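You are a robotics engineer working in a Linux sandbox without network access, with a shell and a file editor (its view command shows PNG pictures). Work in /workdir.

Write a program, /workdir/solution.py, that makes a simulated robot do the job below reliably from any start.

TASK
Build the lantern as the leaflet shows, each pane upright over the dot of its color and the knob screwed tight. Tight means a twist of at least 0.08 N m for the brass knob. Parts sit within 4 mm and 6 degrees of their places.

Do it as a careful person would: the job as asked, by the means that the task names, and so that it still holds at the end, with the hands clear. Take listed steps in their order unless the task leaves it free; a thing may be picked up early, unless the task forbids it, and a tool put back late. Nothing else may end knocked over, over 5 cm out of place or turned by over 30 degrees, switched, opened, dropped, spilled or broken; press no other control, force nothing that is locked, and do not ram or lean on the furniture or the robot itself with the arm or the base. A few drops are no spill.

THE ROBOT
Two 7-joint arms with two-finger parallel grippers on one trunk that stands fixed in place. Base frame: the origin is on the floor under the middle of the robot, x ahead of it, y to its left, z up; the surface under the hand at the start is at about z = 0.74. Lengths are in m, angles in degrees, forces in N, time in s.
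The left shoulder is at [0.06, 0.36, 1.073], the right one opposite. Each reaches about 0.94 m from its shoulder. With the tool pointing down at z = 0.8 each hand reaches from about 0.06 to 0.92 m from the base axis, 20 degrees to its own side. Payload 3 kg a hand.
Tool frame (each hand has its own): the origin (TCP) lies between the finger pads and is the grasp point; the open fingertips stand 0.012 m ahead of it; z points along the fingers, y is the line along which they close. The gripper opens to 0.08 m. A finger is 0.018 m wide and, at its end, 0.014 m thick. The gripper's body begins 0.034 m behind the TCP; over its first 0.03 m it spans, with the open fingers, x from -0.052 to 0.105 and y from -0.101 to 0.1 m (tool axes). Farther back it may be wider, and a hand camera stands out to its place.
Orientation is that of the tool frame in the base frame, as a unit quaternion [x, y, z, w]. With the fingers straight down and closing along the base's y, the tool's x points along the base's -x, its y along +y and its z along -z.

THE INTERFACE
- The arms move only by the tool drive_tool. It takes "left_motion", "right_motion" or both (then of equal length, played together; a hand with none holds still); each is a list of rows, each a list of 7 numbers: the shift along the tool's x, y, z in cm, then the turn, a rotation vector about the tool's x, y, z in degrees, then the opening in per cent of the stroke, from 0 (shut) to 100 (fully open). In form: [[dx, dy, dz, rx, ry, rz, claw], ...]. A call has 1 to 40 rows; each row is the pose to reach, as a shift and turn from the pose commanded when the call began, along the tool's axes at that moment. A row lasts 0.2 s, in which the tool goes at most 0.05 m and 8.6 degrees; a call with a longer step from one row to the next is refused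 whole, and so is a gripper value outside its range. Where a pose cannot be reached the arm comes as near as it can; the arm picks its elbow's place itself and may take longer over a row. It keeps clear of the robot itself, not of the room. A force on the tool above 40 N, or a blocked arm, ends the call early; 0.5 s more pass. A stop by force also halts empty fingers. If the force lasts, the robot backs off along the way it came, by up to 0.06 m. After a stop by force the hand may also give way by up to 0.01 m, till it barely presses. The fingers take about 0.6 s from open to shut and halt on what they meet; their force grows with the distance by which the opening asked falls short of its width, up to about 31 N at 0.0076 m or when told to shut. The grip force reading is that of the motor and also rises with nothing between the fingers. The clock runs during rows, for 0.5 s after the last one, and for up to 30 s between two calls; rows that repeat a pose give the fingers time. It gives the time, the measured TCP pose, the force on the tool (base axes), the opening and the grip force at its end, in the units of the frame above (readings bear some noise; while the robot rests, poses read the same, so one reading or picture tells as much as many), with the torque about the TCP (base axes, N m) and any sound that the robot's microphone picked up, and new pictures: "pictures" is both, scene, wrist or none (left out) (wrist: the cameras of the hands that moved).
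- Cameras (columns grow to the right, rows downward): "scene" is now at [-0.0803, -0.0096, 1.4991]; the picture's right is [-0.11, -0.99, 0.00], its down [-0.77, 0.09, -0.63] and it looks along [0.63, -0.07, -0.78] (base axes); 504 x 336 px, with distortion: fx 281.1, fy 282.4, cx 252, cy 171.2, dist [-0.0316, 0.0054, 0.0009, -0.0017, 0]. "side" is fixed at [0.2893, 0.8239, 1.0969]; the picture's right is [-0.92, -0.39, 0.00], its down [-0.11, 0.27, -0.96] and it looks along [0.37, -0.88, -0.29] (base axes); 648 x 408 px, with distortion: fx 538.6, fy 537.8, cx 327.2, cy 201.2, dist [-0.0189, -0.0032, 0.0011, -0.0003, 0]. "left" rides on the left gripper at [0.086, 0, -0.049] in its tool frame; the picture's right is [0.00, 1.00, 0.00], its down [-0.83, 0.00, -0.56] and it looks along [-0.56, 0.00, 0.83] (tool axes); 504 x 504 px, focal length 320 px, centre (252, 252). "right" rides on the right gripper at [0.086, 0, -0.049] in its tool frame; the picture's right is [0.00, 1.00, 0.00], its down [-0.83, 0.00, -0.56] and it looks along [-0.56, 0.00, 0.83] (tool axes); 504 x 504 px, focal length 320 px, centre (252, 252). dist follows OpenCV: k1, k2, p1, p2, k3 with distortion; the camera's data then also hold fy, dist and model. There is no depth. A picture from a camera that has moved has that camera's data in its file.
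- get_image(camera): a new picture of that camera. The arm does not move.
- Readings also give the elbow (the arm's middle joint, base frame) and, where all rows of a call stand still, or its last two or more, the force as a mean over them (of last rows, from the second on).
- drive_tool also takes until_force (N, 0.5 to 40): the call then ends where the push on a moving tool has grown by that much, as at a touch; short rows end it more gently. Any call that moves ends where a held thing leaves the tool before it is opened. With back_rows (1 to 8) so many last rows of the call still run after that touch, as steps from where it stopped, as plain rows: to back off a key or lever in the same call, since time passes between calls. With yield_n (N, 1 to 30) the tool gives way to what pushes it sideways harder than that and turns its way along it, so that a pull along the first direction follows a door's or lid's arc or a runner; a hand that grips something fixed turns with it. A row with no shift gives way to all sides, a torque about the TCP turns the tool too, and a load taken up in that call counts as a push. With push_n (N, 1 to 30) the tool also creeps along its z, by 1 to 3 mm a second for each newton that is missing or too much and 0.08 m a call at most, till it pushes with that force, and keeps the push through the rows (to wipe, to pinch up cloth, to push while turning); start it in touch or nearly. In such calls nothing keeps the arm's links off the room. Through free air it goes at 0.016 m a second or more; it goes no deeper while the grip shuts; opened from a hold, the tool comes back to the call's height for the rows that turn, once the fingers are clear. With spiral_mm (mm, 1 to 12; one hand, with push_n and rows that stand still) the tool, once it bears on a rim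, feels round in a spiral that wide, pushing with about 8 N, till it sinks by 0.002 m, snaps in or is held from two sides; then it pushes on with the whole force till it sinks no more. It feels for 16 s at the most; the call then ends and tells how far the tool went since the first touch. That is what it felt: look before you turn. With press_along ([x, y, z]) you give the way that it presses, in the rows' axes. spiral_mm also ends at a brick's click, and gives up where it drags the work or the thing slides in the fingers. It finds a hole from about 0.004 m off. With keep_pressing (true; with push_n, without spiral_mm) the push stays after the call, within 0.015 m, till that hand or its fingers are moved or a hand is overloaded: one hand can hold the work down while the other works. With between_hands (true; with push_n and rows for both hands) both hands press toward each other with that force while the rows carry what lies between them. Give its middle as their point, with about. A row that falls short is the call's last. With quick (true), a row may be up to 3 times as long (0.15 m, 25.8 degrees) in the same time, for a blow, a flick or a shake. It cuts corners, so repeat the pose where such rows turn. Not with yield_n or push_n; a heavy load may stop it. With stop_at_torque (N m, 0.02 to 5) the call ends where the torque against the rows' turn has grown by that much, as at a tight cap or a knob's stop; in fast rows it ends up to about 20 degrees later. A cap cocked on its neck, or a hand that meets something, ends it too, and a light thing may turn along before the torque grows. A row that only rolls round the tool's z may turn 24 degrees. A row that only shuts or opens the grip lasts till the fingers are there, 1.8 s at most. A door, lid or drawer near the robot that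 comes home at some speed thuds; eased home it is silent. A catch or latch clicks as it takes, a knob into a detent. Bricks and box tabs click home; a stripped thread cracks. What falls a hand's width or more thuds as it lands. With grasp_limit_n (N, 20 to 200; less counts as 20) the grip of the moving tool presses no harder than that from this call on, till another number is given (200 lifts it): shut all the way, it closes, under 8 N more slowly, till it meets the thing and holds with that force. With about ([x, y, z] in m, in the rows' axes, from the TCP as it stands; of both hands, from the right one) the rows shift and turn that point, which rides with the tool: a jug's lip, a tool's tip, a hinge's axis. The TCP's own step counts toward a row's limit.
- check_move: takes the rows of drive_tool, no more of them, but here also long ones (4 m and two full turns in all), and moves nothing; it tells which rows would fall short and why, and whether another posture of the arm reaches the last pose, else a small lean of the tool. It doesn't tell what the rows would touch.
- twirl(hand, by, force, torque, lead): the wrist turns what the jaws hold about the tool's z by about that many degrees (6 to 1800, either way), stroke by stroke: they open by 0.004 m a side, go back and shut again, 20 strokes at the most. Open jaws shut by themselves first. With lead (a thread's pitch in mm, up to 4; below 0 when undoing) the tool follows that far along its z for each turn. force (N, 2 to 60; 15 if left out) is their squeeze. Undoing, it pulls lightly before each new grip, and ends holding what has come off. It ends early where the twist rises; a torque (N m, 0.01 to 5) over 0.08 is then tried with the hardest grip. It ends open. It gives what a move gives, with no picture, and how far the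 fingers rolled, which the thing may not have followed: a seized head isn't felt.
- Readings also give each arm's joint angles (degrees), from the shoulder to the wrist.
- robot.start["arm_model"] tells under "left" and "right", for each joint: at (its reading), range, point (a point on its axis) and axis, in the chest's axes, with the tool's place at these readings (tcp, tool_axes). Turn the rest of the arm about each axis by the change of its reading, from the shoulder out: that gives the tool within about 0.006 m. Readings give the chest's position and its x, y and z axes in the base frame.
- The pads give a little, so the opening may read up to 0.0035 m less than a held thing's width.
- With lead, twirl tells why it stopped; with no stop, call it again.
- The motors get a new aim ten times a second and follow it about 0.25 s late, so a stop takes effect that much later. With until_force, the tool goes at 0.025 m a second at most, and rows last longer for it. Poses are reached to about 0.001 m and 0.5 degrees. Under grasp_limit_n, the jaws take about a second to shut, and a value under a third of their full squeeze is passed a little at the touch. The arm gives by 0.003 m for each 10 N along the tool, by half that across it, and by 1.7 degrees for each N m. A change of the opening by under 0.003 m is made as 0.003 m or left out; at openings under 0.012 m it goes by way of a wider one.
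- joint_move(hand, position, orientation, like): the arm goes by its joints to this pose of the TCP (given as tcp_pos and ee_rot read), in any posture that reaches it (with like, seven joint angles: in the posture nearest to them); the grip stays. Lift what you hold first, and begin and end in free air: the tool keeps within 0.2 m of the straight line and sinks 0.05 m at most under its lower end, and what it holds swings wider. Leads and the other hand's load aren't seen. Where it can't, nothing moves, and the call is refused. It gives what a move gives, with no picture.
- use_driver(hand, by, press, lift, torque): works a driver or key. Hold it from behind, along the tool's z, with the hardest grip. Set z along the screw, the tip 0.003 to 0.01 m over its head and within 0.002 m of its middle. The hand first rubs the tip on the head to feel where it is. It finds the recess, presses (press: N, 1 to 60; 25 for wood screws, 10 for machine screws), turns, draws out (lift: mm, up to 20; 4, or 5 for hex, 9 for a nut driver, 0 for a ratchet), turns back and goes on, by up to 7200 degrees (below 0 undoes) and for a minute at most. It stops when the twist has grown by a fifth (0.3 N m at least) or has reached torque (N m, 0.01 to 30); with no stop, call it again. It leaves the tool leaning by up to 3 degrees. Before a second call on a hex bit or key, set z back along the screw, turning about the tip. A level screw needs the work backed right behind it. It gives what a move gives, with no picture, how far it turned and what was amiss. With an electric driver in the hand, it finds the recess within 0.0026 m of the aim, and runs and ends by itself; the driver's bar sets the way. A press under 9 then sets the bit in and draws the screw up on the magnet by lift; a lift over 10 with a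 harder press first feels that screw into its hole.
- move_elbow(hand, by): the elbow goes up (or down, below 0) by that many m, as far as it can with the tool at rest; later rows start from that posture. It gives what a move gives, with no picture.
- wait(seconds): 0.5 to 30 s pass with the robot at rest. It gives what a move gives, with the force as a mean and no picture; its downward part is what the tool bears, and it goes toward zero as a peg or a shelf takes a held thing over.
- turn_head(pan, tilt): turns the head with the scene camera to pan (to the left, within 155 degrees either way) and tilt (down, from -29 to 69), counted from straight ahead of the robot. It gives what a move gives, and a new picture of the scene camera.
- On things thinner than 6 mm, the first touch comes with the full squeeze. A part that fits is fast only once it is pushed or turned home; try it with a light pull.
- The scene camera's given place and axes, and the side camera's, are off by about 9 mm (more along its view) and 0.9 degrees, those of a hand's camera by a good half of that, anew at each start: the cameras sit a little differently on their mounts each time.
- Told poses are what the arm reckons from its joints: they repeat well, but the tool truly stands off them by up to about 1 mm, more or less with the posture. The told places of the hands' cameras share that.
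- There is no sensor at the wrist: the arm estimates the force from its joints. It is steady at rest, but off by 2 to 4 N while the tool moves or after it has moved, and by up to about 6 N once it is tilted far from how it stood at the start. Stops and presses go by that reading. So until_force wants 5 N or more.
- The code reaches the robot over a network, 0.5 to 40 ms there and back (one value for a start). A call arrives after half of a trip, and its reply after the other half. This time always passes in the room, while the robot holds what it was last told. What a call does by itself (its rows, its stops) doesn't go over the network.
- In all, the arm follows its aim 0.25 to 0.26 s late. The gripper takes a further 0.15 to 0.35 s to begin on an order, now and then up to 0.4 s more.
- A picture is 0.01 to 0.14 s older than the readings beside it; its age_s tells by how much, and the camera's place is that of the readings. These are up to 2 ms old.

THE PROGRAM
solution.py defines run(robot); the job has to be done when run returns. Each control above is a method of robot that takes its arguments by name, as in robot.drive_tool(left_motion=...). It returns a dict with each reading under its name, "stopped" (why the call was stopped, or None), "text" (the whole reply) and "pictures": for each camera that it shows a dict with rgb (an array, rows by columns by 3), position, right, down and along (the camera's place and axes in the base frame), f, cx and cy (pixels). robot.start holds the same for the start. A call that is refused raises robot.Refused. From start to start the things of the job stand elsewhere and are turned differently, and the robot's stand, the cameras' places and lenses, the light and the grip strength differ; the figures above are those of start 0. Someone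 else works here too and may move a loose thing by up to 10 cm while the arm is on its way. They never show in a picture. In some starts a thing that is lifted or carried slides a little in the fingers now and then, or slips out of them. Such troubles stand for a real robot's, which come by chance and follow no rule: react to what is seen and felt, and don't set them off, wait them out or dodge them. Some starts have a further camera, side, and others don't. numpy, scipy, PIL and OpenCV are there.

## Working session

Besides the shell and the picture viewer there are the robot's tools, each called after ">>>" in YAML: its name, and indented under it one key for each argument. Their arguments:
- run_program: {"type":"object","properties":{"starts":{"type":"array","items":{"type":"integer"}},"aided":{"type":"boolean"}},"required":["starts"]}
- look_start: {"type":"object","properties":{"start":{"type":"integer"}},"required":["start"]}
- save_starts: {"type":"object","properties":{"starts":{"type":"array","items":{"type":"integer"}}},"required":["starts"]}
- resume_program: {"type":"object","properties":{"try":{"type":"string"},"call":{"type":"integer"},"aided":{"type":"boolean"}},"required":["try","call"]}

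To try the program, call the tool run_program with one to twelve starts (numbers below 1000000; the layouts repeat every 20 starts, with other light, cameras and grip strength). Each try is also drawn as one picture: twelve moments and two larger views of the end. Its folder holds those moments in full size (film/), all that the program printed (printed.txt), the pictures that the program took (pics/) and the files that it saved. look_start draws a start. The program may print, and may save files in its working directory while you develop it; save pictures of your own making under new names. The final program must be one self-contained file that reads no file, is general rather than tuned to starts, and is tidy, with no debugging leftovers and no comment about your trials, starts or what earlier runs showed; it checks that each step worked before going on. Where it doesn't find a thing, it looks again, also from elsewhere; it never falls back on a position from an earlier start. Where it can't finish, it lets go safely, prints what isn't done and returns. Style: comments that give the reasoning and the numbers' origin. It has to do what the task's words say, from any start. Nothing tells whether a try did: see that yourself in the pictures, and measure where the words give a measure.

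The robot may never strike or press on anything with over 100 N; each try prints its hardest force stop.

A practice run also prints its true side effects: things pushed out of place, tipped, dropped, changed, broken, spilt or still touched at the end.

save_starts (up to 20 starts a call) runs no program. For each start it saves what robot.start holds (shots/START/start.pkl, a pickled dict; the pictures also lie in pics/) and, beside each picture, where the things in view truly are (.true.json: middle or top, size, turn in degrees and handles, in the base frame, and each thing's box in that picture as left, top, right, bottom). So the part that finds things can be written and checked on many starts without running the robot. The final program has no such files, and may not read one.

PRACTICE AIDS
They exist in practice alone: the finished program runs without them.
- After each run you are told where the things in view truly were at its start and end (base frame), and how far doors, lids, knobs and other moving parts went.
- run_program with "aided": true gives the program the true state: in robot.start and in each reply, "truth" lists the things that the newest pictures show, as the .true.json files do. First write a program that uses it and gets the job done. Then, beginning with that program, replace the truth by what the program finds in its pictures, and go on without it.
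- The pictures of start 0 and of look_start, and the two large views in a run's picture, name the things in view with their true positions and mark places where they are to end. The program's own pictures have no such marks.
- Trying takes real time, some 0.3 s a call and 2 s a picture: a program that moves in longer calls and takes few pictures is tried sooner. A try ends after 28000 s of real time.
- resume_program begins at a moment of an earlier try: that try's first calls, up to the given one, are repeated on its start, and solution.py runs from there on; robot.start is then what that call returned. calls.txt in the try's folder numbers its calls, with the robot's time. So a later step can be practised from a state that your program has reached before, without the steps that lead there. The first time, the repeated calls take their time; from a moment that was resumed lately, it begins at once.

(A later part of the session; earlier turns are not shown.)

```bash
cd /workdir && cat dev/s2_vision.py
```

```text
# ----------------------------------------------------------------------------------------------
# Seeing: a model is laid over a picture and moved till its edges lie on the picture's edges.
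# ----------------------------------------------------------------------------------------------

# Each colour is a line in the plane (log red/green, log green/blue), counted from the table's own
# colour, which cancels the light and the white balance: its two ends and its width, as measured on
# the parts from shade to highlight. A pane's line runs from its pale glass to its printed picture.
COLOURS = {
    "table": (0.0, 0.0, 0.005, 0.01, 0.03),
    "dark wood": (0.24, 0.18, 0.32, 0.31, 0.04), "light wood": (0.20, 0.32, 0.30, 0.48, 0.035),
    "copper": (0.38, 0.33, 0.58, 0.55, 0.05), "brass": (0.19, 0.55, 0.33, 1.30, 0.07),
    "white": (0.045, 0.08, 0.07, 0.125, 0.028), "paper": (0.045, 0.06, 0.06, 0.10, 0.025),
    "red": (0.30, 0.08, 0.95, 0.07, 0.06), "yellow": (0.11, 0.33, 0.21, 1.12, 0.045),
    "green": (-0.08, 0.18, -0.54, 0.51, 0.05), "blue": (-0.03, -0.10, -0.34, -0.48, 0.04)}
PANE_COLOURS = ("red", "yellow", "green", "blue")


def sample(image, uv):
    """The image's values at the pixel places uv (any shape, the last axis column and row)."""
    flat = np.asarray(uv, np.float32).reshape(-1, 2)
    rows = np.pad(flat, ((0, 1024 - len(flat) % 1024), (0, 0))).reshape(-1, 1024, 2)
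    values = cv2.remap(image, rows, None, cv2.INTER_LINEAR).reshape(-1, *image.shape[2:])
    return values[:len(flat)].reshape(*uv.shape[:-1], *image.shape[2:])


class Camera:
    """What is learnt about a hand's camera. All its views share it, so a later calibration also
    improves the pictures taken before it."""

    def __init__(self):
        self.mount = np.eye(4)      # the correction of the told pose
        self.grey = None            # the table's place in the colour plane


class View:
    """A picture of a hand's camera, taken with the tool at `tool` and its fingers `width` apart."""

    def __init__(self, picture, camera, tool, width):
        self.told = np.eye(4)
        axes = np.stack([picture["right"], picture["down"], picture["along"]], 1)
        self.told[:3, :3] = Rotation.from_matrix(axes).as_matrix()
        self.told[:3, 3] = picture["position"]
        self.camera = camera
        self.f, self.centre = picture["f"], np.array([picture["cx"], picture["cy"]]) - 0.5
        self.rgb = np.asarray(picture["rgb"], np.float32)
        self.size = np.array(self.rgb.shape[1::-1])
        self.fingers = Thing("fingers", finger_shape(width), pose=tool)
        self.cache = {}

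    @property
    def pose(self):
        return self.told @ self.camera.mount

    def project(self, points):
        local = (points - self.pose[:3, 3]) @ self.pose[:3, :3]
        return local[..., :2] / np.maximum(local[..., 2:], 1e-3) * self.f + self.centre

    def inside(self, uv, margin=4):
        return ((uv > margin) & (uv < self.size - 1 - margin)).all(-1)

    def sees(self, points, things):
        """Which points lie in the picture with no thing and no finger in front of them."""
        seen = self.inside(self.project(points))
        for thing in [self.fingers, *things]:
            index = np.flatnonzero(seen)
            back = inverse(thing.pose)
            start, eye = apply(back, points[index]), apply(back, self.pose[:3, 3])
            for planes in thing.shape.solids:
                # Clip each line of sight to the solid, shrunk so that it does not hide its own skin.
                near = start @ planes[:, :3].T + planes[:, 3] + 0.15 * MM
                far = eye @ planes[:, :3].T + planes[:, 3] + 0.15 * MM
                cut = near / np.where(near == far, 1e-12, near - far)
                enter = np.where(near > 0, np.where(far > 0, 2.0, cut), 0.0).max(1)
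                leave = np.where((near <= 0) & (far > 0), cut, 1.0).min(1)
                seen[index[enter < leave]] = False
        return seen

    def edges_of(self, things, scene):
        """The points, directions and weights of the things' edges that this camera can see."""
        points, directions, weights = [], [], []
        for thing in things:
            edges = thing.shape.edges
            sight = unit(apply(inverse(thing.pose), self.pose[:3, 3]) - edges[:, :3])
            first, second = (sight * edges[:, 6:9]).sum(1) > 0.03, (sight * edges[:, 9:12]).sum(1) > 0.03
            edges = edges[np.where(edges[:, 12] > 0, first | second, first != second)]
            points.append(apply(thing.pose, edges[:, :3]))
            directions.append(edges[:, 3:6] @ thing.pose[:3, :3].T)
            weights.append(edges[:, 13])
        points, directions, weights = np.vstack(points), np.vstack(directions), np.concatenate(weights)
        seen = self.sees(points, {*things, *scene})
        return points[seen], directions[seen], weights[seen]

    def skin_of(self, thing, scene):
        """The pixels of the thing's skin that this camera can see."""
        skin = thing.shape.skin
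        sight = unit(apply(inverse(thing.pose), self.pose[:3, 3]) - skin[:, :3])
        points = apply(thing.pose, skin[(sight * skin[:, 3:]).sum(1) > 0.15, :3])
        return self.project(points[self.sees(points, {thing, *scene})])

    def across(self, points, directions):
        """The edge points' pixels, and the unit vectors across the edges there."""
        uv = self.project(points)
        along = unit(self.project(points + directions * MM) - uv)
        return uv, np.stack([-along[..., 1], along[..., 0]], -1)

    def slopes(self):
        """The colour gradients in units of this picture's own grain. The square root evens out
        the contrast between dark and bright parts."""
        if "slopes" not in self.cache:
            image = cv2.GaussianBlur(np.sqrt(self.rgb + 10), (0, 0), 0.5)
            gx, gy = cv2.Scharr(image, -1, 1, 0), cv2.Scharr(image, -1, 0, 1)
            grain = max(np.median(np.linalg.norm(gx, axis=2)), 1.5)
            self.cache["slopes"] = gx / grain, gy / grain
        return self.cache["slopes"]

    def nearest_edges(self, uv, normals, reach):
        """For each point, how far across (pixels) the best edge within reach lies, and its strength
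        between 0 and 1."""
        steps = np.arange(-reach - 1, reach + 1.01, 0.5)
        line = uv[:, None] + steps[:, None] * normals[:, None]
        along = np.stack([normals[:, 1], -normals[:, 0]], 1)[:, None]
        gx, gy = (sum(sample(g, line + k * along) for k in (-1, 0, 1)) / 3 for g in self.slopes())
        slope = np.linalg.norm(gx * normals[:, None, :1] + gy * normals[:, None, 1:], axis=2)
        before, here, after = slope[:, :-4], slope[:, 2:-2], slope[:, 4:]
        peak = (here >= slope[:, 1:-3]) & (here > slope[:, 3:-1])
        strength = peak * here ** 2 / (here ** 2 + 4.0 ** 2)
        best = np.argmax(strength * here ** 0.25 * np.exp(-0.5 * (steps[2:-2] / reach) ** 2), 1)
        before, here, after, strength = (a[np.arange(len(uv)), best] for a in (before, here, after, strength))
        shift = 0.5 * (before - after) / np.minimum(before - 2 * here + after, -1e-6)
        return steps[2:-2][best] + np.clip(shift, -0.6, 0.6), strength

    def edge_field(self, blur):
        """Per pixel, the edge direction as a double-angle vector whose length saturates at 1."""
        if blur not in self.cache:
            gx, gy = self.slopes()
            xx, yy, xy = (gx * gx).sum(2), (gy * gy).sum(2), (gx * gy).sum(2)
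            field = np.dstack([xx - yy, 2 * xy]) / (xx + yy + 5.0 ** 2)[..., None]
            self.cache[blur] = cv2.GaussianBlur(field, (0, 0), blur)
        return self.cache[blur]

    def tints(self):
        """Each pixel's place in the colour plane."""
        if "tints" not in self.cache:
            self.cache["tints"] = -np.diff(np.log(cv2.GaussianBlur(self.rgb, (0, 0), 0.8) + 8), axis=2)
        return self.cache["tints"]

    def learn_grey(self):
        """In a wide view, the table is the coolest large surface."""
        uv = self.project(np.mgrid[0.25:0.8:0.008, -0.6:0.6:0.008, TABLE:TABLE:1j].reshape(3, -1).T)
        below = sample(cv2.GaussianBlur(self.tints(), (0, 0), 2), uv[self.inside(uv)])
        warmth = below.sum(1)
        self.camera.grey = np.median(below[warmth < np.percentile(warmth, 25) + 0.03], 0)

    def likeness(self, colours, uv, leeway=0.0):
        """How well the pixels uv match the best of these colours, from 0 to 1."""
        tints, best = sample(self.tints(), uv) - self.camera.grey, 0.0
        for colour in colours:
            *ends, width = COLOURS[colour]
            offset, span = tints - ends[:2], np.subtract(ends[2:], ends[:2])
            offset = offset - np.clip(offset @ span / (span @ span), 0, 1)[..., None] * span
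            best = np.maximum(best, np.exp(-0.5 * (offset ** 2).sum(-1) / (width + leeway) ** 2))
        return best

    def evidence(self, colours, scene, table):
        """For each pixel, the depth of the known thing that it should show, and how far it speaks
        for (0.7) or against (-0.9) a stray thing of these colours in front of that."""
        uv, eye = np.indices(self.size, float).T, self.pose[:3, 3]
        rays = np.dstack([(uv - self.centre) / self.f, np.ones(uv.shape[:2])]) @ self.pose[:3, :3].T
        depth = (TABLE - eye[2]) / np.minimum(rays[..., 2], -0.05)
        on_table = apply(inverse(table.pose), eye + rays * depth[..., None])[..., 0] > 0
        usual = np.where(on_table, self.likeness(["table"], uv), self.likeness(["light wood", "dark wood"], uv))
        for thing in [self.fingers, *scene]:
            outline = self.project(thing.corners)
            box = ((uv >= outline.min(0)) & (uv <= outline.max(0))).all(-1)
            first = depth[box]
            for planes in thing.shape.solids:
                rate = rays[box] @ (thing.pose[:3, :3] @ planes[:, :3].T)
                beyond = planes[:, :3] @ apply(inverse(thing.pose), eye) + planes[:, 3]
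                cut = -beyond / np.where(rate == 0, 1e-12, rate)
                enter, leave = np.where(rate < 0, cut, 0).max(1), np.where(rate < 0, np.inf, cut).min(1)
                first = np.where(enter < leave, np.minimum(first, enter), first)
            # The leaflet has pictures of all parts, so any colour is usual there.
            hit = self.likeness(thing.colours, uv[box]) if thing.name != "leaflet" else 1.0
            usual[box], depth[box] = np.where(first < depth[box], hit, usual[box]), first
        # Lying face up, a pale part takes on the lamp's tint, and more so where it is too bright for the camera.
        stray = self.likeness(colours, uv, leeway=np.where(self.rgb.max(2) > 235, 0.15, 0.02))
        return np.dstack([depth, stray - 0.6 * usual - 0.3]).astype(np.float32)


def move_together(things, change):
    for thing in things:
        thing.pose = change @ thing.pose


def fit(things, views, scene, spread, reaches=(3, 2, 1.5), about=None):
    """Move the things as one body till their edges lie on those in the views (Gauss-Newton with
    robust weights). spread is how far each of the six freedoms of the pose `about` (else the first
    thing's) may be off; 0 holds it. Gives the share of the visible edges found within a pixel."""
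    body = origin = things[0].pose if about is None else about
    spread = np.asarray(spread, float)
    found = 0.0
    for reach in reaches:
        matches = []
        for view in views:
            points, directions, weights = view.edges_of(things, scene)
            if len(points) >= 5:
                uv, normals = view.across(points, directions)
                offset, strength = view.nearest_edges(uv, normals, reach)
                target = uv + offset[:, None] * normals
                matches.append((view, apply(inverse(body), points), normals, target, strength, weights))
        if not matches:
            return 0.0
        strength, weights = (np.concatenate([match[k] for match in matches]) for k in (4, 5))
        for _ in range(4):
            rows, misses = [], []
            for view, local, normals, target, _, _ in matches:
                to_camera = inverse(view.pose) @ body
                seen = apply(to_camera, local)
                misses.append(((target - view.project(apply(body, local))) * normals).sum(1))
                slope = np.c_[normals, -(normals * seen[:, :2]).sum(1) / seen[:, 2]] * view.f / seen[:, 2:]
                slope = slope @ to_camera[:3, :3]
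                rows.append(np.hstack([slope, np.cross(local, slope)]))
            rows, miss = np.vstack(rows) * spread, np.concatenate(misses)
            weight = weights * strength / (1 + (miss / (0.3 * reach)) ** 2) ** 2
            gone = between(origin, body) / np.where(spread > 0, spread, np.inf)
            step = np.linalg.solve(rows.T * weight @ rows + np.eye(6), rows.T @ (weight * miss) - gone)
            moved = body @ nudge(*step * spread)
            move_together(things, moved @ inverse(body))
            body = moved
        found = float(np.average((np.abs(miss) < 1.0) & (strength > 0.3), weights=weights))
    return found


def search(things, views, scene, changes, blur, about=None, caution=0.0):
    """Try all these changes (rows of six, in the axes of `about`) and keep the one under which the
    things' edges meet the most edges in the views. A change to the end of a range loses the share
    `caution` of its score."""
    origin = things[0].pose if about is None else about
    changes = np.asarray(changes, float)
    turns = (origin[:3, :3] @ Rotation.from_rotvec(changes[:, 3:]).as_matrix()).transpose(0, 2, 1)
    places = apply(origin, changes[:, :3])
    total = np.zeros(len(changes))
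    for view in views:
        points, directions, weights = view.edges_of(things, scene)
        if len(points) < 10:
            continue
        # 160 points, drawn by weight, stand for all: that keeps thousands of changes affordable.
        keep = np.searchsorted(np.cumsum(weights), (np.arange(160) + 0.5) / 160 * weights.sum())
        local, heading = apply(inverse(origin), points[keep]), directions[keep] @ origin[:3, :3]
        uv, normals = view.across(local @ turns + places[:, None], heading @ turns)
        field = sample(view.edge_field(blur), uv)
        nx, ny = normals[..., 0], normals[..., 1]
        total += (field[..., 0] * (nx * nx - ny * ny) + field[..., 1] * 2 * nx * ny).mean(1) * weights.sum()
    if total.max() > 0:
        total *= 1 - caution * np.linalg.norm(changes / (np.abs(changes).max(0) + 1e-9), axis=1)
        move_together(things, origin @ nudge(*changes[np.argmax(total)]) @ inverse(origin))


def agreement(thing, views, scene):
    """How much of the thing's edges the views show, less how much they fail to. Unlike a share, this
    favours the pose that explains the most."""
    total = 0.0
    for view in views:
        points, directions, weights = view.edges_of([thing], scene)
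        offset, strength = view.nearest_edges(*view.across(points, directions), 1.5)
        total += weights @ (strength * (np.abs(offset) < 1.2) - 0.4)
    return total


def grid(**ranges):
    """All changes with each named freedom (x, y, z, rx, ry, rz) within (half range, step)."""
    axes = [np.arange(-round(ranges[k][0] / ranges[k][1]), round(ranges[k][0] / ranges[k][1]) + 1) * ranges[k][1]
            if k in ranges else [0.0] for k in ("x", "y", "z", "rx", "ry", "rz")]
    return np.array(list(itertools.product(*axes)))


def colour_share(things, views, scene, colours=None):
    """The share of the things' visible skin that has their colour (or these colours)."""
    matches = [view.likeness(colours or thing.colours, view.skin_of(thing, scene)) > 0.25
               for view in views for thing in things]
    matches = np.concatenate(matches)
    return float(matches.mean()) if len(matches) >= 3 else 0.0


ON_TABLE = np.array([5 * MM, 5 * MM, 0, 0, 0, 5 * DEG])     # the spread of a thing that stands on the table

# A plan of all the table that the arms reach, and a good way beyond.
CELL = 4 * MM
PLAN = np.moveaxis(np.indices((240, 400)), 0, -1) * CELL + [0.10, -0.80]


def colour_plan(views, colours, height):
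    """How well each cell of the plan, taken at this height over the table, shows these colours."""
    size = PLAN.shape[:2]
    points = np.dstack([PLAN, np.full(size, TABLE + height)])
    total, views_here = np.zeros(size), np.full(size, 0.3)
    for view in views:
        seen = view.sees(points.reshape(-1, 3), []).reshape(size)
        total[seen] += view.likeness(colours, view.project(points[seen]))
        views_here += seen
    return (total / views_here).astype(np.float32)


def footprints(things):
    """The plan with 1 wherever one of these things stands."""
    plan = np.zeros(PLAN.shape[:2], np.float32)
    for thing in things:
        outline = np.round((thing.corners[:, :2] - PLAN[0, 0]) / CELL).astype(np.int32)
        cv2.fillConvexPoly(plan, cv2.convexHull(outline[:, ::-1].copy()), 1)
    return plan


def mean_under(plan, points, yaw):
    """For each cell, the plan's mean under these points, set down there and turned by yaw."""
    index = np.round(apply(upright(yaw=yaw), points)[:, :2] / CELL).astype(int)
    half = np.abs(index).max()
    kernel = np.zeros((2 * half + 1,) * 2, np.float32)
    np.add.at(kernel, tuple((index + half).T), 1 / len(points))
    return cv2.filter2D(plan, -1, kernel, borderType=cv2.BORDER_CONSTANT)


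def likely_places(things, views, scene, yaws, count=6):
    """Poses for things[0].level at which the things' bodies fill up with their colours, and the
    table round them does not. Each layer of 20 mm is looked up at its own height."""
    skin = apply(inverse(things[0].level), np.vstack([apply(t.pose, t.shape.skin[:, :3]) for t in things]))
    layers = (skin[:, 2] // 0.02).clip(0)
    colours = {colour for thing in things for colour in thing.colours}
    plans = {layer: colour_plan(views, colours, skin[layers == layer, 2].mean()) for layer in np.unique(layers)}
    around = np.mgrid[-0.2:0.2:CELL, -0.2:0.2:CELL, 0:1].reshape(3, -1).T
    walls = ConvexHull(skin[:, :2]).equations
    ring = around[np.abs((around[:, :2] @ walls[:, :2].T + walls[:, 2]).max(1) - 15 * MM) < 6 * MM]
    scores = np.array([sum(mean_under(plan, skin[layers == layer], yaw) * np.mean(layers == layer)
                           for layer, plan in plans.items())
                       - mean_under(plans[min(plans)], ring, yaw) for yaw in yaws])
    scores *= 1 - footprints(scene)     # no two things stand in the same spot
    best = scores.max()
    for _ in range(count):
        k, i, j = np.unravel_index(np.argmax(scores), scores.shape)
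        if scores[k, i, j] < max(0.1, 0.4 * best):
            return
        yield upright(*PLAN[i, j], TABLE, yaws[k])
        scores[max(0, k - 1):k + 2, max(0, i - 4):i + 5, max(0, j - 4):j + 5] = 0


def locate(things, views, scene, yaws, height=0.0):
    """Look for the things, as one body, anywhere on the table and turned by any of these yaws, and
    leave them at the best place. height is how far the cameras may be off along their view. Gives
    the quality: the share of edges found times the share of skin of the right colour."""
    others = [thing for thing in scene if thing not in things]
    origin, start = things[0].level, [thing.pose for thing in things]
    turn = (10 * DEG, 2.5 * DEG) if len(yaws) > 1 else (0, 1)
    best, best_poses = 0.0, start
    for place in list(likely_places(things, views, others, yaws)):
        for thing, pose in zip(things, start):
            thing.pose = place @ inverse(origin) @ pose
        search(things, views, others, grid(x=(15 * MM, 3 * MM), y=(15 * MM, 3 * MM), rz=turn), 1.8, things[0].level)
        spread = ON_TABLE * [1, 1, 0, 0, 0, len(yaws) > 1] + [0, 0, height, 0, 0, 0]
        quality = fit(things, views, others, spread, (4, 3, 2, 1.5), things[0].level)
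        quality *= colour_share(things, views, [*others, *things])
        if quality > best:
            best, best_poses = quality, [thing.pose for thing in things]
    for thing, pose in zip(things, best_poses):
        thing.pose = pose
    return best


def locate_leaflet(leaflet, views, scene, behind):
    """The wall may have the paper's colour too, so look for the board's foot, at an x over `behind`:
    a strip of paper 420 mm long, with bare table before it and beyond both its ends."""
    paper, yaws = colour_plan(views, leaflet.colours, 5 * MM), range(-30, 31, 3)
    strip = np.mgrid[0.004:0.03:CELL, -0.208:0.209:CELL, 0:1].reshape(3, -1).T
    end = strip[np.abs(strip[:, 1]) < 15 * MM]
    ends = np.vstack([end + [0, 0.235, 0], end - [0, 0.235, 0]])
    scores = np.array([mean_under(paper, strip, yaw) - mean_under(paper, strip * [-1, 1, 1], yaw)
                       - mean_under(paper, ends, yaw) for yaw in yaws])
    k, i, j = np.unravel_index(np.argmax(scores * (PLAN[..., 0] > behind)), scores.shape)
    leaflet.pose = upright(*PLAN[i, j], TABLE, yaws[k])
    search([leaflet], views, scene, grid(x=(6 * MM, 3 * MM), y=(36 * MM, 3 * MM), rz=(3 * DEG, 1 * DEG)), 1.8)
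    return fit([leaflet], views, scene, ON_TABLE, (4, 3, 2))


def locate_table(table, views, before):
    """The table's near edge, at an x under `before`: its colour lies beyond that line, not short of it."""
    top, yaws = colour_plan(views, ["table"], 0), range(-12, 13, 2)
    strip = np.mgrid[0.004:0.04:CELL, -0.4:0.4:CELL, 0:1].reshape(3, -1).T
    middle = PLAN.shape[1] // 2
    scores = np.array([(mean_under(top, strip, yaw) - mean_under(top, strip * [-1, 1, 1], yaw))[:, middle]
                       for yaw in yaws])
    k, i = np.unravel_index(np.argmax(scores * (PLAN[:, middle, 0] < before)), scores.shape)
    table.pose = upright(*PLAN[i, middle], TABLE, yaws[k])
    return fit([table], views, [], [3 * MM, 0, 0, 0, 0, DEG], (4, 2))


ASKEW = np.repeat([3 * MM, 4 * DEG], 3)                     # the spread of a thing that lies anyhow
TILTS = grid(rx=(12 * DEG, DEG), ry=(12 * DEG, DEG))
CUBE = Rotation.create_group("O")                           # the 24 ways to turn a box onto itself


def locate_fallen(part, views, scene, table, around, radius, guesses=()):
    """Look for a part that may lie in any attitude, within `radius` of a point, and leave it at
    the best pose. Thousands of poses climb at random toward where the pictures show stray pixels
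    of its colour; the best of them, and the guesses, are then fitted to the edges. Gives the quality."""
    random = np.random.default_rng(0)
    others = [thing for thing in scene if thing is not part]
    maps = [view.evidence(part.colours, others, table) for view in views]
    corners, props = part.shape.corners - part.shape.middle, KDTree(points_of(others))
    shifts = grid(**dict.fromkeys("xyz", (4.5 * MM, 1.5 * MM)))
    body = random.permutation(np.vstack([part.shape.skin[:, :3], part.shape.edges[::8, :3]]))[:80] - part.shape.middle

    def support(points):
        total = -1.0 * (points[..., 2] < TABLE - 2 * MM)
        for view, known in zip(views, maps):
            depth, speaks = np.moveaxis(sample(known, view.project(points)), -1, 0)
            total += speaks * (apply(inverse(view.pose), points)[..., 2] < depth + 3 * MM) / len(views)
        return total

    def score(turns, places):
        return support(0.94 * body @ turns.as_matrix().transpose(0, 2, 1) + places[:, None]).mean(1)

    def climb(turns, places, strides, turning, share):
        """Each round keeps the better steps and this share of the poses. Gives the best pose first."""
        best, size = score(turns, places), np.linalg.norm(corners, axis=1).max()
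        for stride in strides:
            steps = random.normal(size=(len(best), 6)) * stride * random.integers(2, size=(len(best), 6))
            new_turns, new_places = Rotation.from_rotvec(steps[:, 3:] * turning) * turns, places + steps[:, :3] * size
            tried = score(new_turns, new_places)
            better = (tried > best)[:, None]
            best = np.maximum(best, tried)
            keep = np.argsort(-best)[:round(share * len(best))]
            turns = Rotation.from_quat(np.where(better, new_turns.as_quat(), turns.as_quat())[keep])
            places, best = np.where(better, new_places, places)[keep], best[keep]
        return [nudge(*place, *turn) @ nudge(*-part.shape.middle) for place, turn in zip(places, turns.as_rotvec())]

    def rate(pose):
        part.pose = pose
        fit([part], views, others, ASKEW, (4, 3), part.middle)
        search([part], views, others, shifts, 0.8, part.middle, caution=0.05)      # it may have caught a parallel edge
        edges = fit([part], views, others, ASKEW, (2, 1.5), part.middle)
        trust = np.clip(0.6 + support(apply(part.middle, 0.94 * body)).mean(), 0, 1)
        # It must rest on the table or on some thing, and lie inside neither.
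        height = part.corners[:, 2].min() - TABLE
        rests = abs(height) < 8 * MM or (height > 0 and props.query(points_of([part]))[0].min() < 15 * MM)
        trust *= rests and not any(other.contains(part.middle[:3, 3]) for other in others)
        return trust * (edges + max(0.0, agreement(part, views, others))), trust * edges, part.pose

    # Start with some point of the body on a promising spot; half of the poses lie flat on the table.
    count = 3000
    spots = around + random.uniform(-radius, radius, (200000, 3))
    spots[:, 2] = TABLE + np.abs(spots[:, 2] - TABLE) * random.uniform(0, 1, len(spots)) ** (radius > 0.1)
    spots = spots[np.argsort(-support(spots) + random.uniform(0, 0.2, len(spots)))[:count]]
    headings = Rotation.from_rotvec(random.uniform(0, 2 * np.pi, (count // 2, 1)) * UP)
    flat = headings * CUBE[random.integers(24, size=count // 2)]
    turns = Rotation.concatenate([flat, Rotation.from_quat(random.normal(size=(count // 2, 4)))])
    places = spots - turns.apply(random.choice(body, count))
    places[:count // 2, 2] = TABLE - (corners @ flat.as_matrix()[:, 2].T).min(0)
    best = best_of(map(rate, [*guesses, *climb(turns, places, np.geomspace(0.3, 0.02, 70), True, 0.965)[:60:5]]))

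    # An outline is much the same end for end, so try the winner turned over in all ways too, and
    # also with its most upright axis made plumb, since most things come to rest on a face.
    turn, places = best[2][:3, :3], np.tile(apply(best[2], part.shape.middle), (48, 1))
    axis = max([*turn.T, *-turn.T], key=lambda axis: axis[2])
    turns = Rotation.from_matrix(turn) * CUBE
    turns = Rotation.concatenate([turns, Rotation.align_vectors([UP], [axis])[0] * turns])
    poses = climb(turns, places, np.geomspace(0.2, 0.02, 40), False, 1.0)
    best = best_of([best, *map(rate, poses if part.is_round else poses[:16])])

    # A long part may have matched at one end only: swing it about each.
    for end in (0, 2 * part.shape.middle[2]):
        part.pose = best[2]
        search([part], views, others, TILTS, 1.2, part.pose @ nudge(z=end))
        best = best_of([best, rate(part.pose)])
    _, quality, part.pose = best
    return quality


def calibrate(base, views, scene):
    """Find how this hand's camera truly sits, from views of the base: only the right mount makes
    the base stand level on the table, at one and the same place, in all of them. Gives the
    largest disagreement that is left (m)."""
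    top, sightings = nudge(z=BASE_TOP * MM), []
    for view in views:
        copy = Thing(base.name, base.shape, base.colours, base.pose)
        search([copy], [view], scene, grid(x=(0.024, 0.003), y=(0.024, 0.003), z=(0.018, 0.006)), 2.5)
        if fit([copy], [view], scene, np.repeat([0.01, 1.5 * DEG], 3), (5, 3, 2, 1.5), copy.pose @ top) < 0.6:
            return np.inf
        sightings.append(inverse(view.pose) @ copy.pose @ top)

    # The arm is off by about 0.7 mm; a picture tells a tilt to 0.35 and a turn to 0.12 degrees.
    # The mount itself may be off by as much as the task says.
    doubt = np.r_[[0.7 * MM] * 3, np.array([0.35, 0.35, 0.12]) * DEG]

    def misfit(x):
        stands = upright(x[0], x[1], TABLE, x[2]) @ top
        rows = [between(stands, view.told @ nudge(*x[3:]) @ seen) / doubt for view, seen in zip(views, sightings)]
        return np.concatenate(rows + [x[3:] / np.repeat([8 * MM, 0.6 * DEG], 3)])

    x = least_squares(misfit, [*base.at[:2], yaw_of(base.pose), 0, 0, 0, 0, 0, 0], x_scale="jac").x
    left = np.abs(misfit(x)[:-6].reshape(-1, 6)[:, :3]).max() * 0.7 * MM
    views[0].camera.mount, base.pose = nudge(*x[3:]), upright(x[0], x[1], TABLE, x[2])
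    return left
```

```bash
cd /workdir && cat dev/s3_arm.py
```

```text
# ----------------------------------------------------------------------------------------------
# Moving
# ----------------------------------------------------------------------------------------------

# About where a hand's camera is, in the tool's axes (from the task): good for aiming it.
CAMERA = nudge(0.086, 0, -0.049) @ nudge(ry=-34 * DEG) @ nudge(rz=90 * DEG)

# By the arm's model the wrist joint lies this far behind the TCP and aside of the tool's axis.
WRIST_BACK, WRIST_ASIDE, WRIST_RADIUS = 0.207, 0.088, 0.06

# The arm takes up its aim in whole millimetres and half degrees, along and about the base's axes.
NOTCH = np.repeat([1 * MM, 0.5 * DEG], 3)


def hand_pose(x=0.0, y=0.0, z=0.0, yaw=0.0, pitch=0.0):
    """The tool pointing down. At yaw 0 its camera is on the robot's side and looks ahead; a
    positive pitch tips the fingers away from the camera's side."""
    return upright(x, y, z, yaw) @ nudge(ry=(180 - pitch) * DEG)


def raised(pose, by):
    return nudge(z=by) @ pose


def at_height(pose, z):
    return raised(pose, z - pose[2, 3])


def clearance(pose, opening, points):
    """The least distance between these points and the hand, taken as boxes in the tool's axes that
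    reach up without end, so that it holds for the way down too."""
    gap = opening / 2 / MM
    boxes = np.array([  # x from, x to, y from, y to, z of the underside; from the task's figures
        [-9, 9, gap, gap + 14, 12], [-9, 9, -gap - 14, -gap, 12],           # fingertips
        [-12, 12, gap, gap + 27, -10], [-12, 12, -gap - 27, -gap, -10],     # fingers
        [-34, 34, -104, 104, -34], [-52, 52, -104, 104, -60],               # body
        [0, 110, -25, 25, -34], [-90, 110, -104, 104, -135]]) * MM          # camera, wrist
    x, y, z = apply(inverse(pose), points).T[:, :, None]
    outside = np.stack([np.maximum(boxes[:, 0] - x, x - boxes[:, 1]),
                        np.maximum(boxes[:, 2] - y, y - boxes[:, 3]), z - boxes[:, 4]])
    least = (np.linalg.norm(outside.clip(0), axis=0) + outside.max(0).clip(max=0)).min()
    if lean_of(pose) > 28:      # then the wrist comes down among the things
        least = min(least, np.hypot(np.hypot(x, y) - WRIST_ASIDE, z + WRIST_BACK).min() - WRIST_RADIUS)
    return least


def underside(pose):
    """The height of the hand's lowest point: a corner of the fingertips, body or camera, or the wrist."""
    half = (9, 30, 12), (-9, 30, 12), (34, 104, -34), (-34, 104, -34), (-52, 40, -60), (-90, 40, -135), (110, 25, -34)
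    corners = [[x, y * side, z] for side in (1, -1) for x, y, z in half]
    wrist = apply(pose, [0, 0, -WRIST_BACK])[2] - WRIST_ASIDE * np.sin(lean_of(pose) * DEG) - WRIST_RADIUS
    return min(wrist, apply(pose, np.array(corners) * MM)[:, 2].min())


def lean_of(pose):
    """The angle (degrees) between the fingers and straight down."""
    return 180 - tilt_of(pose)


def closing_yaw(pose):
    """The hand's yaw, told by the line along which its fingers close."""
    return np.arctan2(-pose[0, 1], pose[1, 1]) / DEG


class Routes:
    """The ways in which a part can be slid over the table from where it lies, in steps of 8 mm or
    10 degrees. A step costs far more where the part would scrape along another thing, and somewhat
    more where the hand has little room: near tall things, and toward the end of its reach. Over the
    near edge, and beyond the breadth on which the parts are laid out, it could fall off."""

    def __init__(self, part, others, edge):
        self.origin = part.level
        body = apply(inverse(self.origin), points_of([part]))
        taken = cv2.dilate(footprints(others), np.ones((5, 5)))
        tall = footprints([thing for thing in others if thing.top > TABLE + 0.04])
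        tall = cv2.GaussianBlur(tall, (0, 0), 0.05 / CELL)
        toll = np.array([1 + 500 * mean_under(taken, body, yaw).clip(0) + 40 * tall for yaw in range(0, 360, 10)])
        toll += (PLAN[..., 0] - 0.74).clip(0) / 0.02
        toll[:, (PLAN[..., 0] < edge + 14 * MM) | (np.abs(PLAN[..., 1]) > 0.5)] = 1e4
        toll, self.cost = toll[:, ::2, ::2], np.full(toll[:, ::2, ::2].shape, np.inf, np.float32)
        self.cost[self.cell(self.origin)] = 0
        for _ in range(140):
            for axis, way in itertools.product(range(3), (1, -1)):
                np.minimum(self.cost, np.roll(self.cost, way, axis) + toll, out=self.cost)

    def cell(self, level):
        return (round(yaw_of(level) / 10) % 36, *np.round((level[:2, 3] - PLAN[0, 0]) / (2 * CELL)).astype(int))

    def toward(self, goal, steps):
        """The part's level pose after so many steps of the cheapest way to this one."""
        cells = [self.cell(goal)]
        while self.cost[cells[-1]] > 0:
            around = (cells[-1] + np.vstack([np.eye(3), -np.eye(3)]).astype(int)) % self.cost.shape
            cells.append(tuple(around[np.argmin(self.cost[tuple(around.T)])]))
        if len(cells) <= steps + 1:
            return goal
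        turn, i, j = cells[-1 - steps]
        return upright(*PLAN[2 * i, 2 * j], TABLE, 10 * turn)


class Slipped(Exception):
    """The held part has left the fingers."""


class Arm:
    """One arm with its hand and camera. It keeps track of what it holds, and notices when that is gone."""

    def __init__(self, robot, name):
        self.robot, self.name = robot, name
        self.side = 1 if name == "left" else -1
        self.shoulder = np.array([0.06, 0.36 * self.side, 1.073])
        self.camera = Camera()
        self.claw = 100.0           # the opening last asked for, in per cent
        self.held = None            # the part between the fingers ...
        self.hold = None            # ... its pose in the tool's axes ...
        self.least_width = 0.0      # ... and the opening under which it must be gone
        self.offset = np.zeros(3)   # what is to be added to the tool's reading
        self.pairs = []             # the tool's reading and the camera's told place, at each look
        self.note(robot.start)
        self.easy_joints = self.joints
        self.home = hand_pose(0.42, 0.42 * self.side, 1.12)     # out of the other arm's way

    def note(self, reply):
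        """Take in a reply's readings."""
        self.reading = nudge(*reply[self.name + "_tcp_pos"])
        self.reading[:3, :3] = Rotation.from_quat(reply[self.name + "_ee_rot"]).as_matrix()
        self.pose = nudge(*self.offset) @ self.reading
        self.width, self.joints = reply[self.name + "_grip_width"], reply[self.name + "_joint angles"]
        if self.held:
            self.held.pose = self.pose @ self.hold
            if "left the tool" in (reply["stopped"] or "") or self.width < self.least_width:
                raise Slipped
        return reply

    def learn_offset(self, picture):
        """The tool's reading is shifted against the told places of its camera, by which all things
        are found. As the hand turns, that shift stays (1 mm or so) while the camera's place on the
        hand (3 mm or so off the task's figure) turns along: least squares tell them apart."""
        self.pairs.append((self.reading, picture["position"]))
        rows = [np.c_[np.eye(3), tool[:3, :3]] for tool, _ in self.pairs] + [np.diag(0.15 / np.repeat([1.0, 3.0], 3))]
        misses = [place - (tool @ CAMERA)[:3, 3] for tool, place in self.pairs] + [np.zeros(6)]
        self.offset = np.linalg.lstsq(np.vstack(rows), np.concatenate(misses), rcond=None)[0][:3]

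    def middle_yaw(self, pose):
        """The yaw at which the last joint is in the middle of its range, with the tool there."""
        x, y = pose[:2, 3] - self.shoulder[:2]
        return np.arctan2(y, x) / DEG - 45 * self.side

    def roll(self, pose):
        """The last joint's angle for this pose; its range is 164 degrees either way."""
        return wrap(closing_yaw(pose) - self.middle_yaw(pose))

    def spare_reach(self, pose):
        """With the elbow at its straightest, the wrist is 0.719 m from the shoulder."""
        out = apply(pose, [0, 0, -WRIST_BACK]) - self.shoulder
        along = out @ pose[:3, 2]
        return 0.719 - np.hypot(along, np.sqrt(out @ out - along ** 2) - WRIST_ASIDE)

    def spare_side(self, pose):
        """Reaching across, the line from shoulder to wrist must stay 0.19 m off the trunk's axis."""
        start, out = self.shoulder[:2], (apply(pose, [0, 0, -WRIST_BACK]) - self.shoulder)[:2]
        return np.linalg.norm(start + out * np.clip(-start @ out / (out @ out), 0, 1)) - 0.19

    def within_reach(self, pose, spare=15 * MM):
        """The pose, drawn toward the shoulder till so much reach is left."""
        inward = unit(self.shoulder[:2] - pose[:2, 3])
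        for _ in range(4):
            pose = nudge(*inward * max(0.0, spare - self.spare_reach(pose))) @ pose
        return pose

    def path(self, start, end, shares):
        """Poses along the straight line. The yaw goes the way round that the last joint allows."""
        yaws = [self.middle_yaw(pose) + self.roll(pose) for pose in (start, end)]
        first, last = (upright(yaw=-yaw) @ nudge(*-pose[:3, 3]) @ pose for yaw, pose in zip(yaws, (start, end)))
        return [upright(*(start[:3, 3] * (1 - s) + end[:3, 3] * s), yaws[0] * (1 - s) + yaws[1] * s)
                @ first @ nudge(*between(first, last) * s) for s in shares]

    def crossing(self, target, z):
        """The corners of the way from here to the target that goes across at the height z or over it.
        A hand that leans far is set upright for that, since it would wind the arm up as it turns."""
        start, end = (at_height(pose, max(pose[2, 3], z)) for pose in (self.pose, target))
        plumb = [hand_pose(*pose[:3, 3], closing_yaw(pose)) if lean_of(pose) > 28 else pose for pose in (start, end)]
        return [start, *plumb, end, target]

    def rows(self, origin, poses):
        units = np.repeat([100, 1 / DEG], 3)        # cm and degrees
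        return {self.name + "_motion": [[*(between(origin, pose) * units).tolist(), self.claw] for pose in poses]}

    def along(self, corners, count):
        """So many poses on each leg of the way from here through these corners."""
        shares = np.arange(1, count + 1) / count
        return [pose for a, b in zip([self.pose, *corners], corners) for pose in self.path(a, b, shares)]

    def can_pass(self, corners):
        """Whether the robot reckons that the arm gets from here through these poses."""
        rows = self.rows(self.pose, self.along(corners, 4))
        try:
            return "would fall short" not in self.robot.check_move(**rows)["text"]
        except self.robot.Refused:
            return False

    def drive(self, poses, **options):
        """Go through these poses. Gives the reason if the robot stopped short."""
        for k in range(0, len(poses), 20):      # 20 rows turn by under 180 degrees
            rows = self.rows(poses[k - 1] if k else self.pose, poses[k:k + 20])
            stopped = self.note(self.robot.drive_tool(**rows, **options))["stopped"]
            if stopped:
                return stopped
        return None

    def notched(self, target, extra=((0,) * 6,)):
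        """Poses near the target, one for each extra step, that lie whole notches from this one.
        The arm makes such a step truly; any other it rounds in a way that cannot be foreseen."""
        here, turned = nudge(*self.pose[:3, 3]), nudge(*-self.pose[:3, 3]) @ self.pose
        step = np.round(between(here, target @ inverse(turned)) / NOTCH) * NOTCH
        return [here @ nudge(*(step + more)) @ turned for more in extra]

    def move(self, target):
        """A straight move that starts and ends softly. Its fastest row is 1.5 times its mean one,
        and a row may go 0.05 m and 8.6 degrees."""
        target = self.notched(target)[0]
        probe = self.path(self.pose, target, [0, 0.1])
        step = between(*probe) * 10
        count = int(max(np.linalg.norm(step[:3]) / 0.028, np.linalg.norm(step[3:]) / DEG / 5.2)) + 2
        shares = np.arange(1, count + 1) / count
        poses = self.path(self.pose, target, shares ** 2 * (3 - 2 * shares))
        # A leaning hand swings its wrist outward as it turns, which could take it out of reach.
        spare = min(15 * MM, self.spare_reach(self.pose), self.spare_reach(target))
        stopped = self.drive([self.within_reach(pose, spare) for pose in poses])
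        # A slip that the opening has already shown is told once more, and ends the next move.
        return self.move(target) if "left the tool" in (stopped or "") else stopped

    def feel(self, target, step=2 * MM, force=7.0):
        """A slow move that ends at a touch; says whether it did. The force reading is up to 4 N off."""
        target = self.notched(target)[0]
        count = int(np.linalg.norm(target[:3, 3] - self.pose[:3, 3]) / step) + 1
        return bool(self.drive(self.path(self.pose, target, np.arange(1, count + 1) / count), until_force=force))

    def go_by_joints(self, pose, like):
        try:
            self.note(self.robot.joint_move(hand=self.name, position=(pose[:3, 3] - self.offset).tolist(), like=like,
                                            orientation=Rotation.from_matrix(pose[:3, :3]).as_quat().tolist()))
        except self.robot.Refused:
            pass        # nothing has moved, and the caller goes by the arm's pose

    def aim_here(self):
        """Up to half a notch of the last order may still be open, and be made good as a whole one
        at any time. An order for the very pose that the tool has clears it."""
        self.go_by_joints(self.pose, self.joints)

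    def unwind(self):
        """Leaning moves can wind the arm into a joint's limit. High over the table, it may swing
        back to a posture like its first. Says whether it is home then."""
        self.move(self.within_reach(at_height(self.pose, self.home[2, 3])))
        if self.pose[2, 3] > 1.0:
            self.go_by_joints(self.home, self.easy_joints)
        return self.is_at(self.home)

    def is_at(self, pose, notches=4):
        return (np.abs(between(pose, self.pose)) < notches * NOTCH).all()

    def set_fingers(self, opening):
        self.claw = float(np.clip(opening / 0.08 * 100, 0, 100))
        self.drive([self.pose] * 3)

    def twirl(self, **options):
        """Turn what is held, stroke by stroke. That ends with the fingers open."""
        self.held = None
        reply = self.note(self.robot.twirl(hand=self.name, **options))
        self.claw = min(100.0, self.width / 0.08 * 100)
        return reply

    def look(self):
        """A picture, once the arm has settled."""
        settled = self.note(self.robot.wait(seconds=0.5))
        picture = self.robot.get_image(camera=self.name)["pictures"][self.name]
        self.learn_offset(picture)
        self.note(settled)
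        view = View(picture, self.camera, self.pose, self.width)
        if self.camera.grey is None:
            view.learn_grey()
        return view
```

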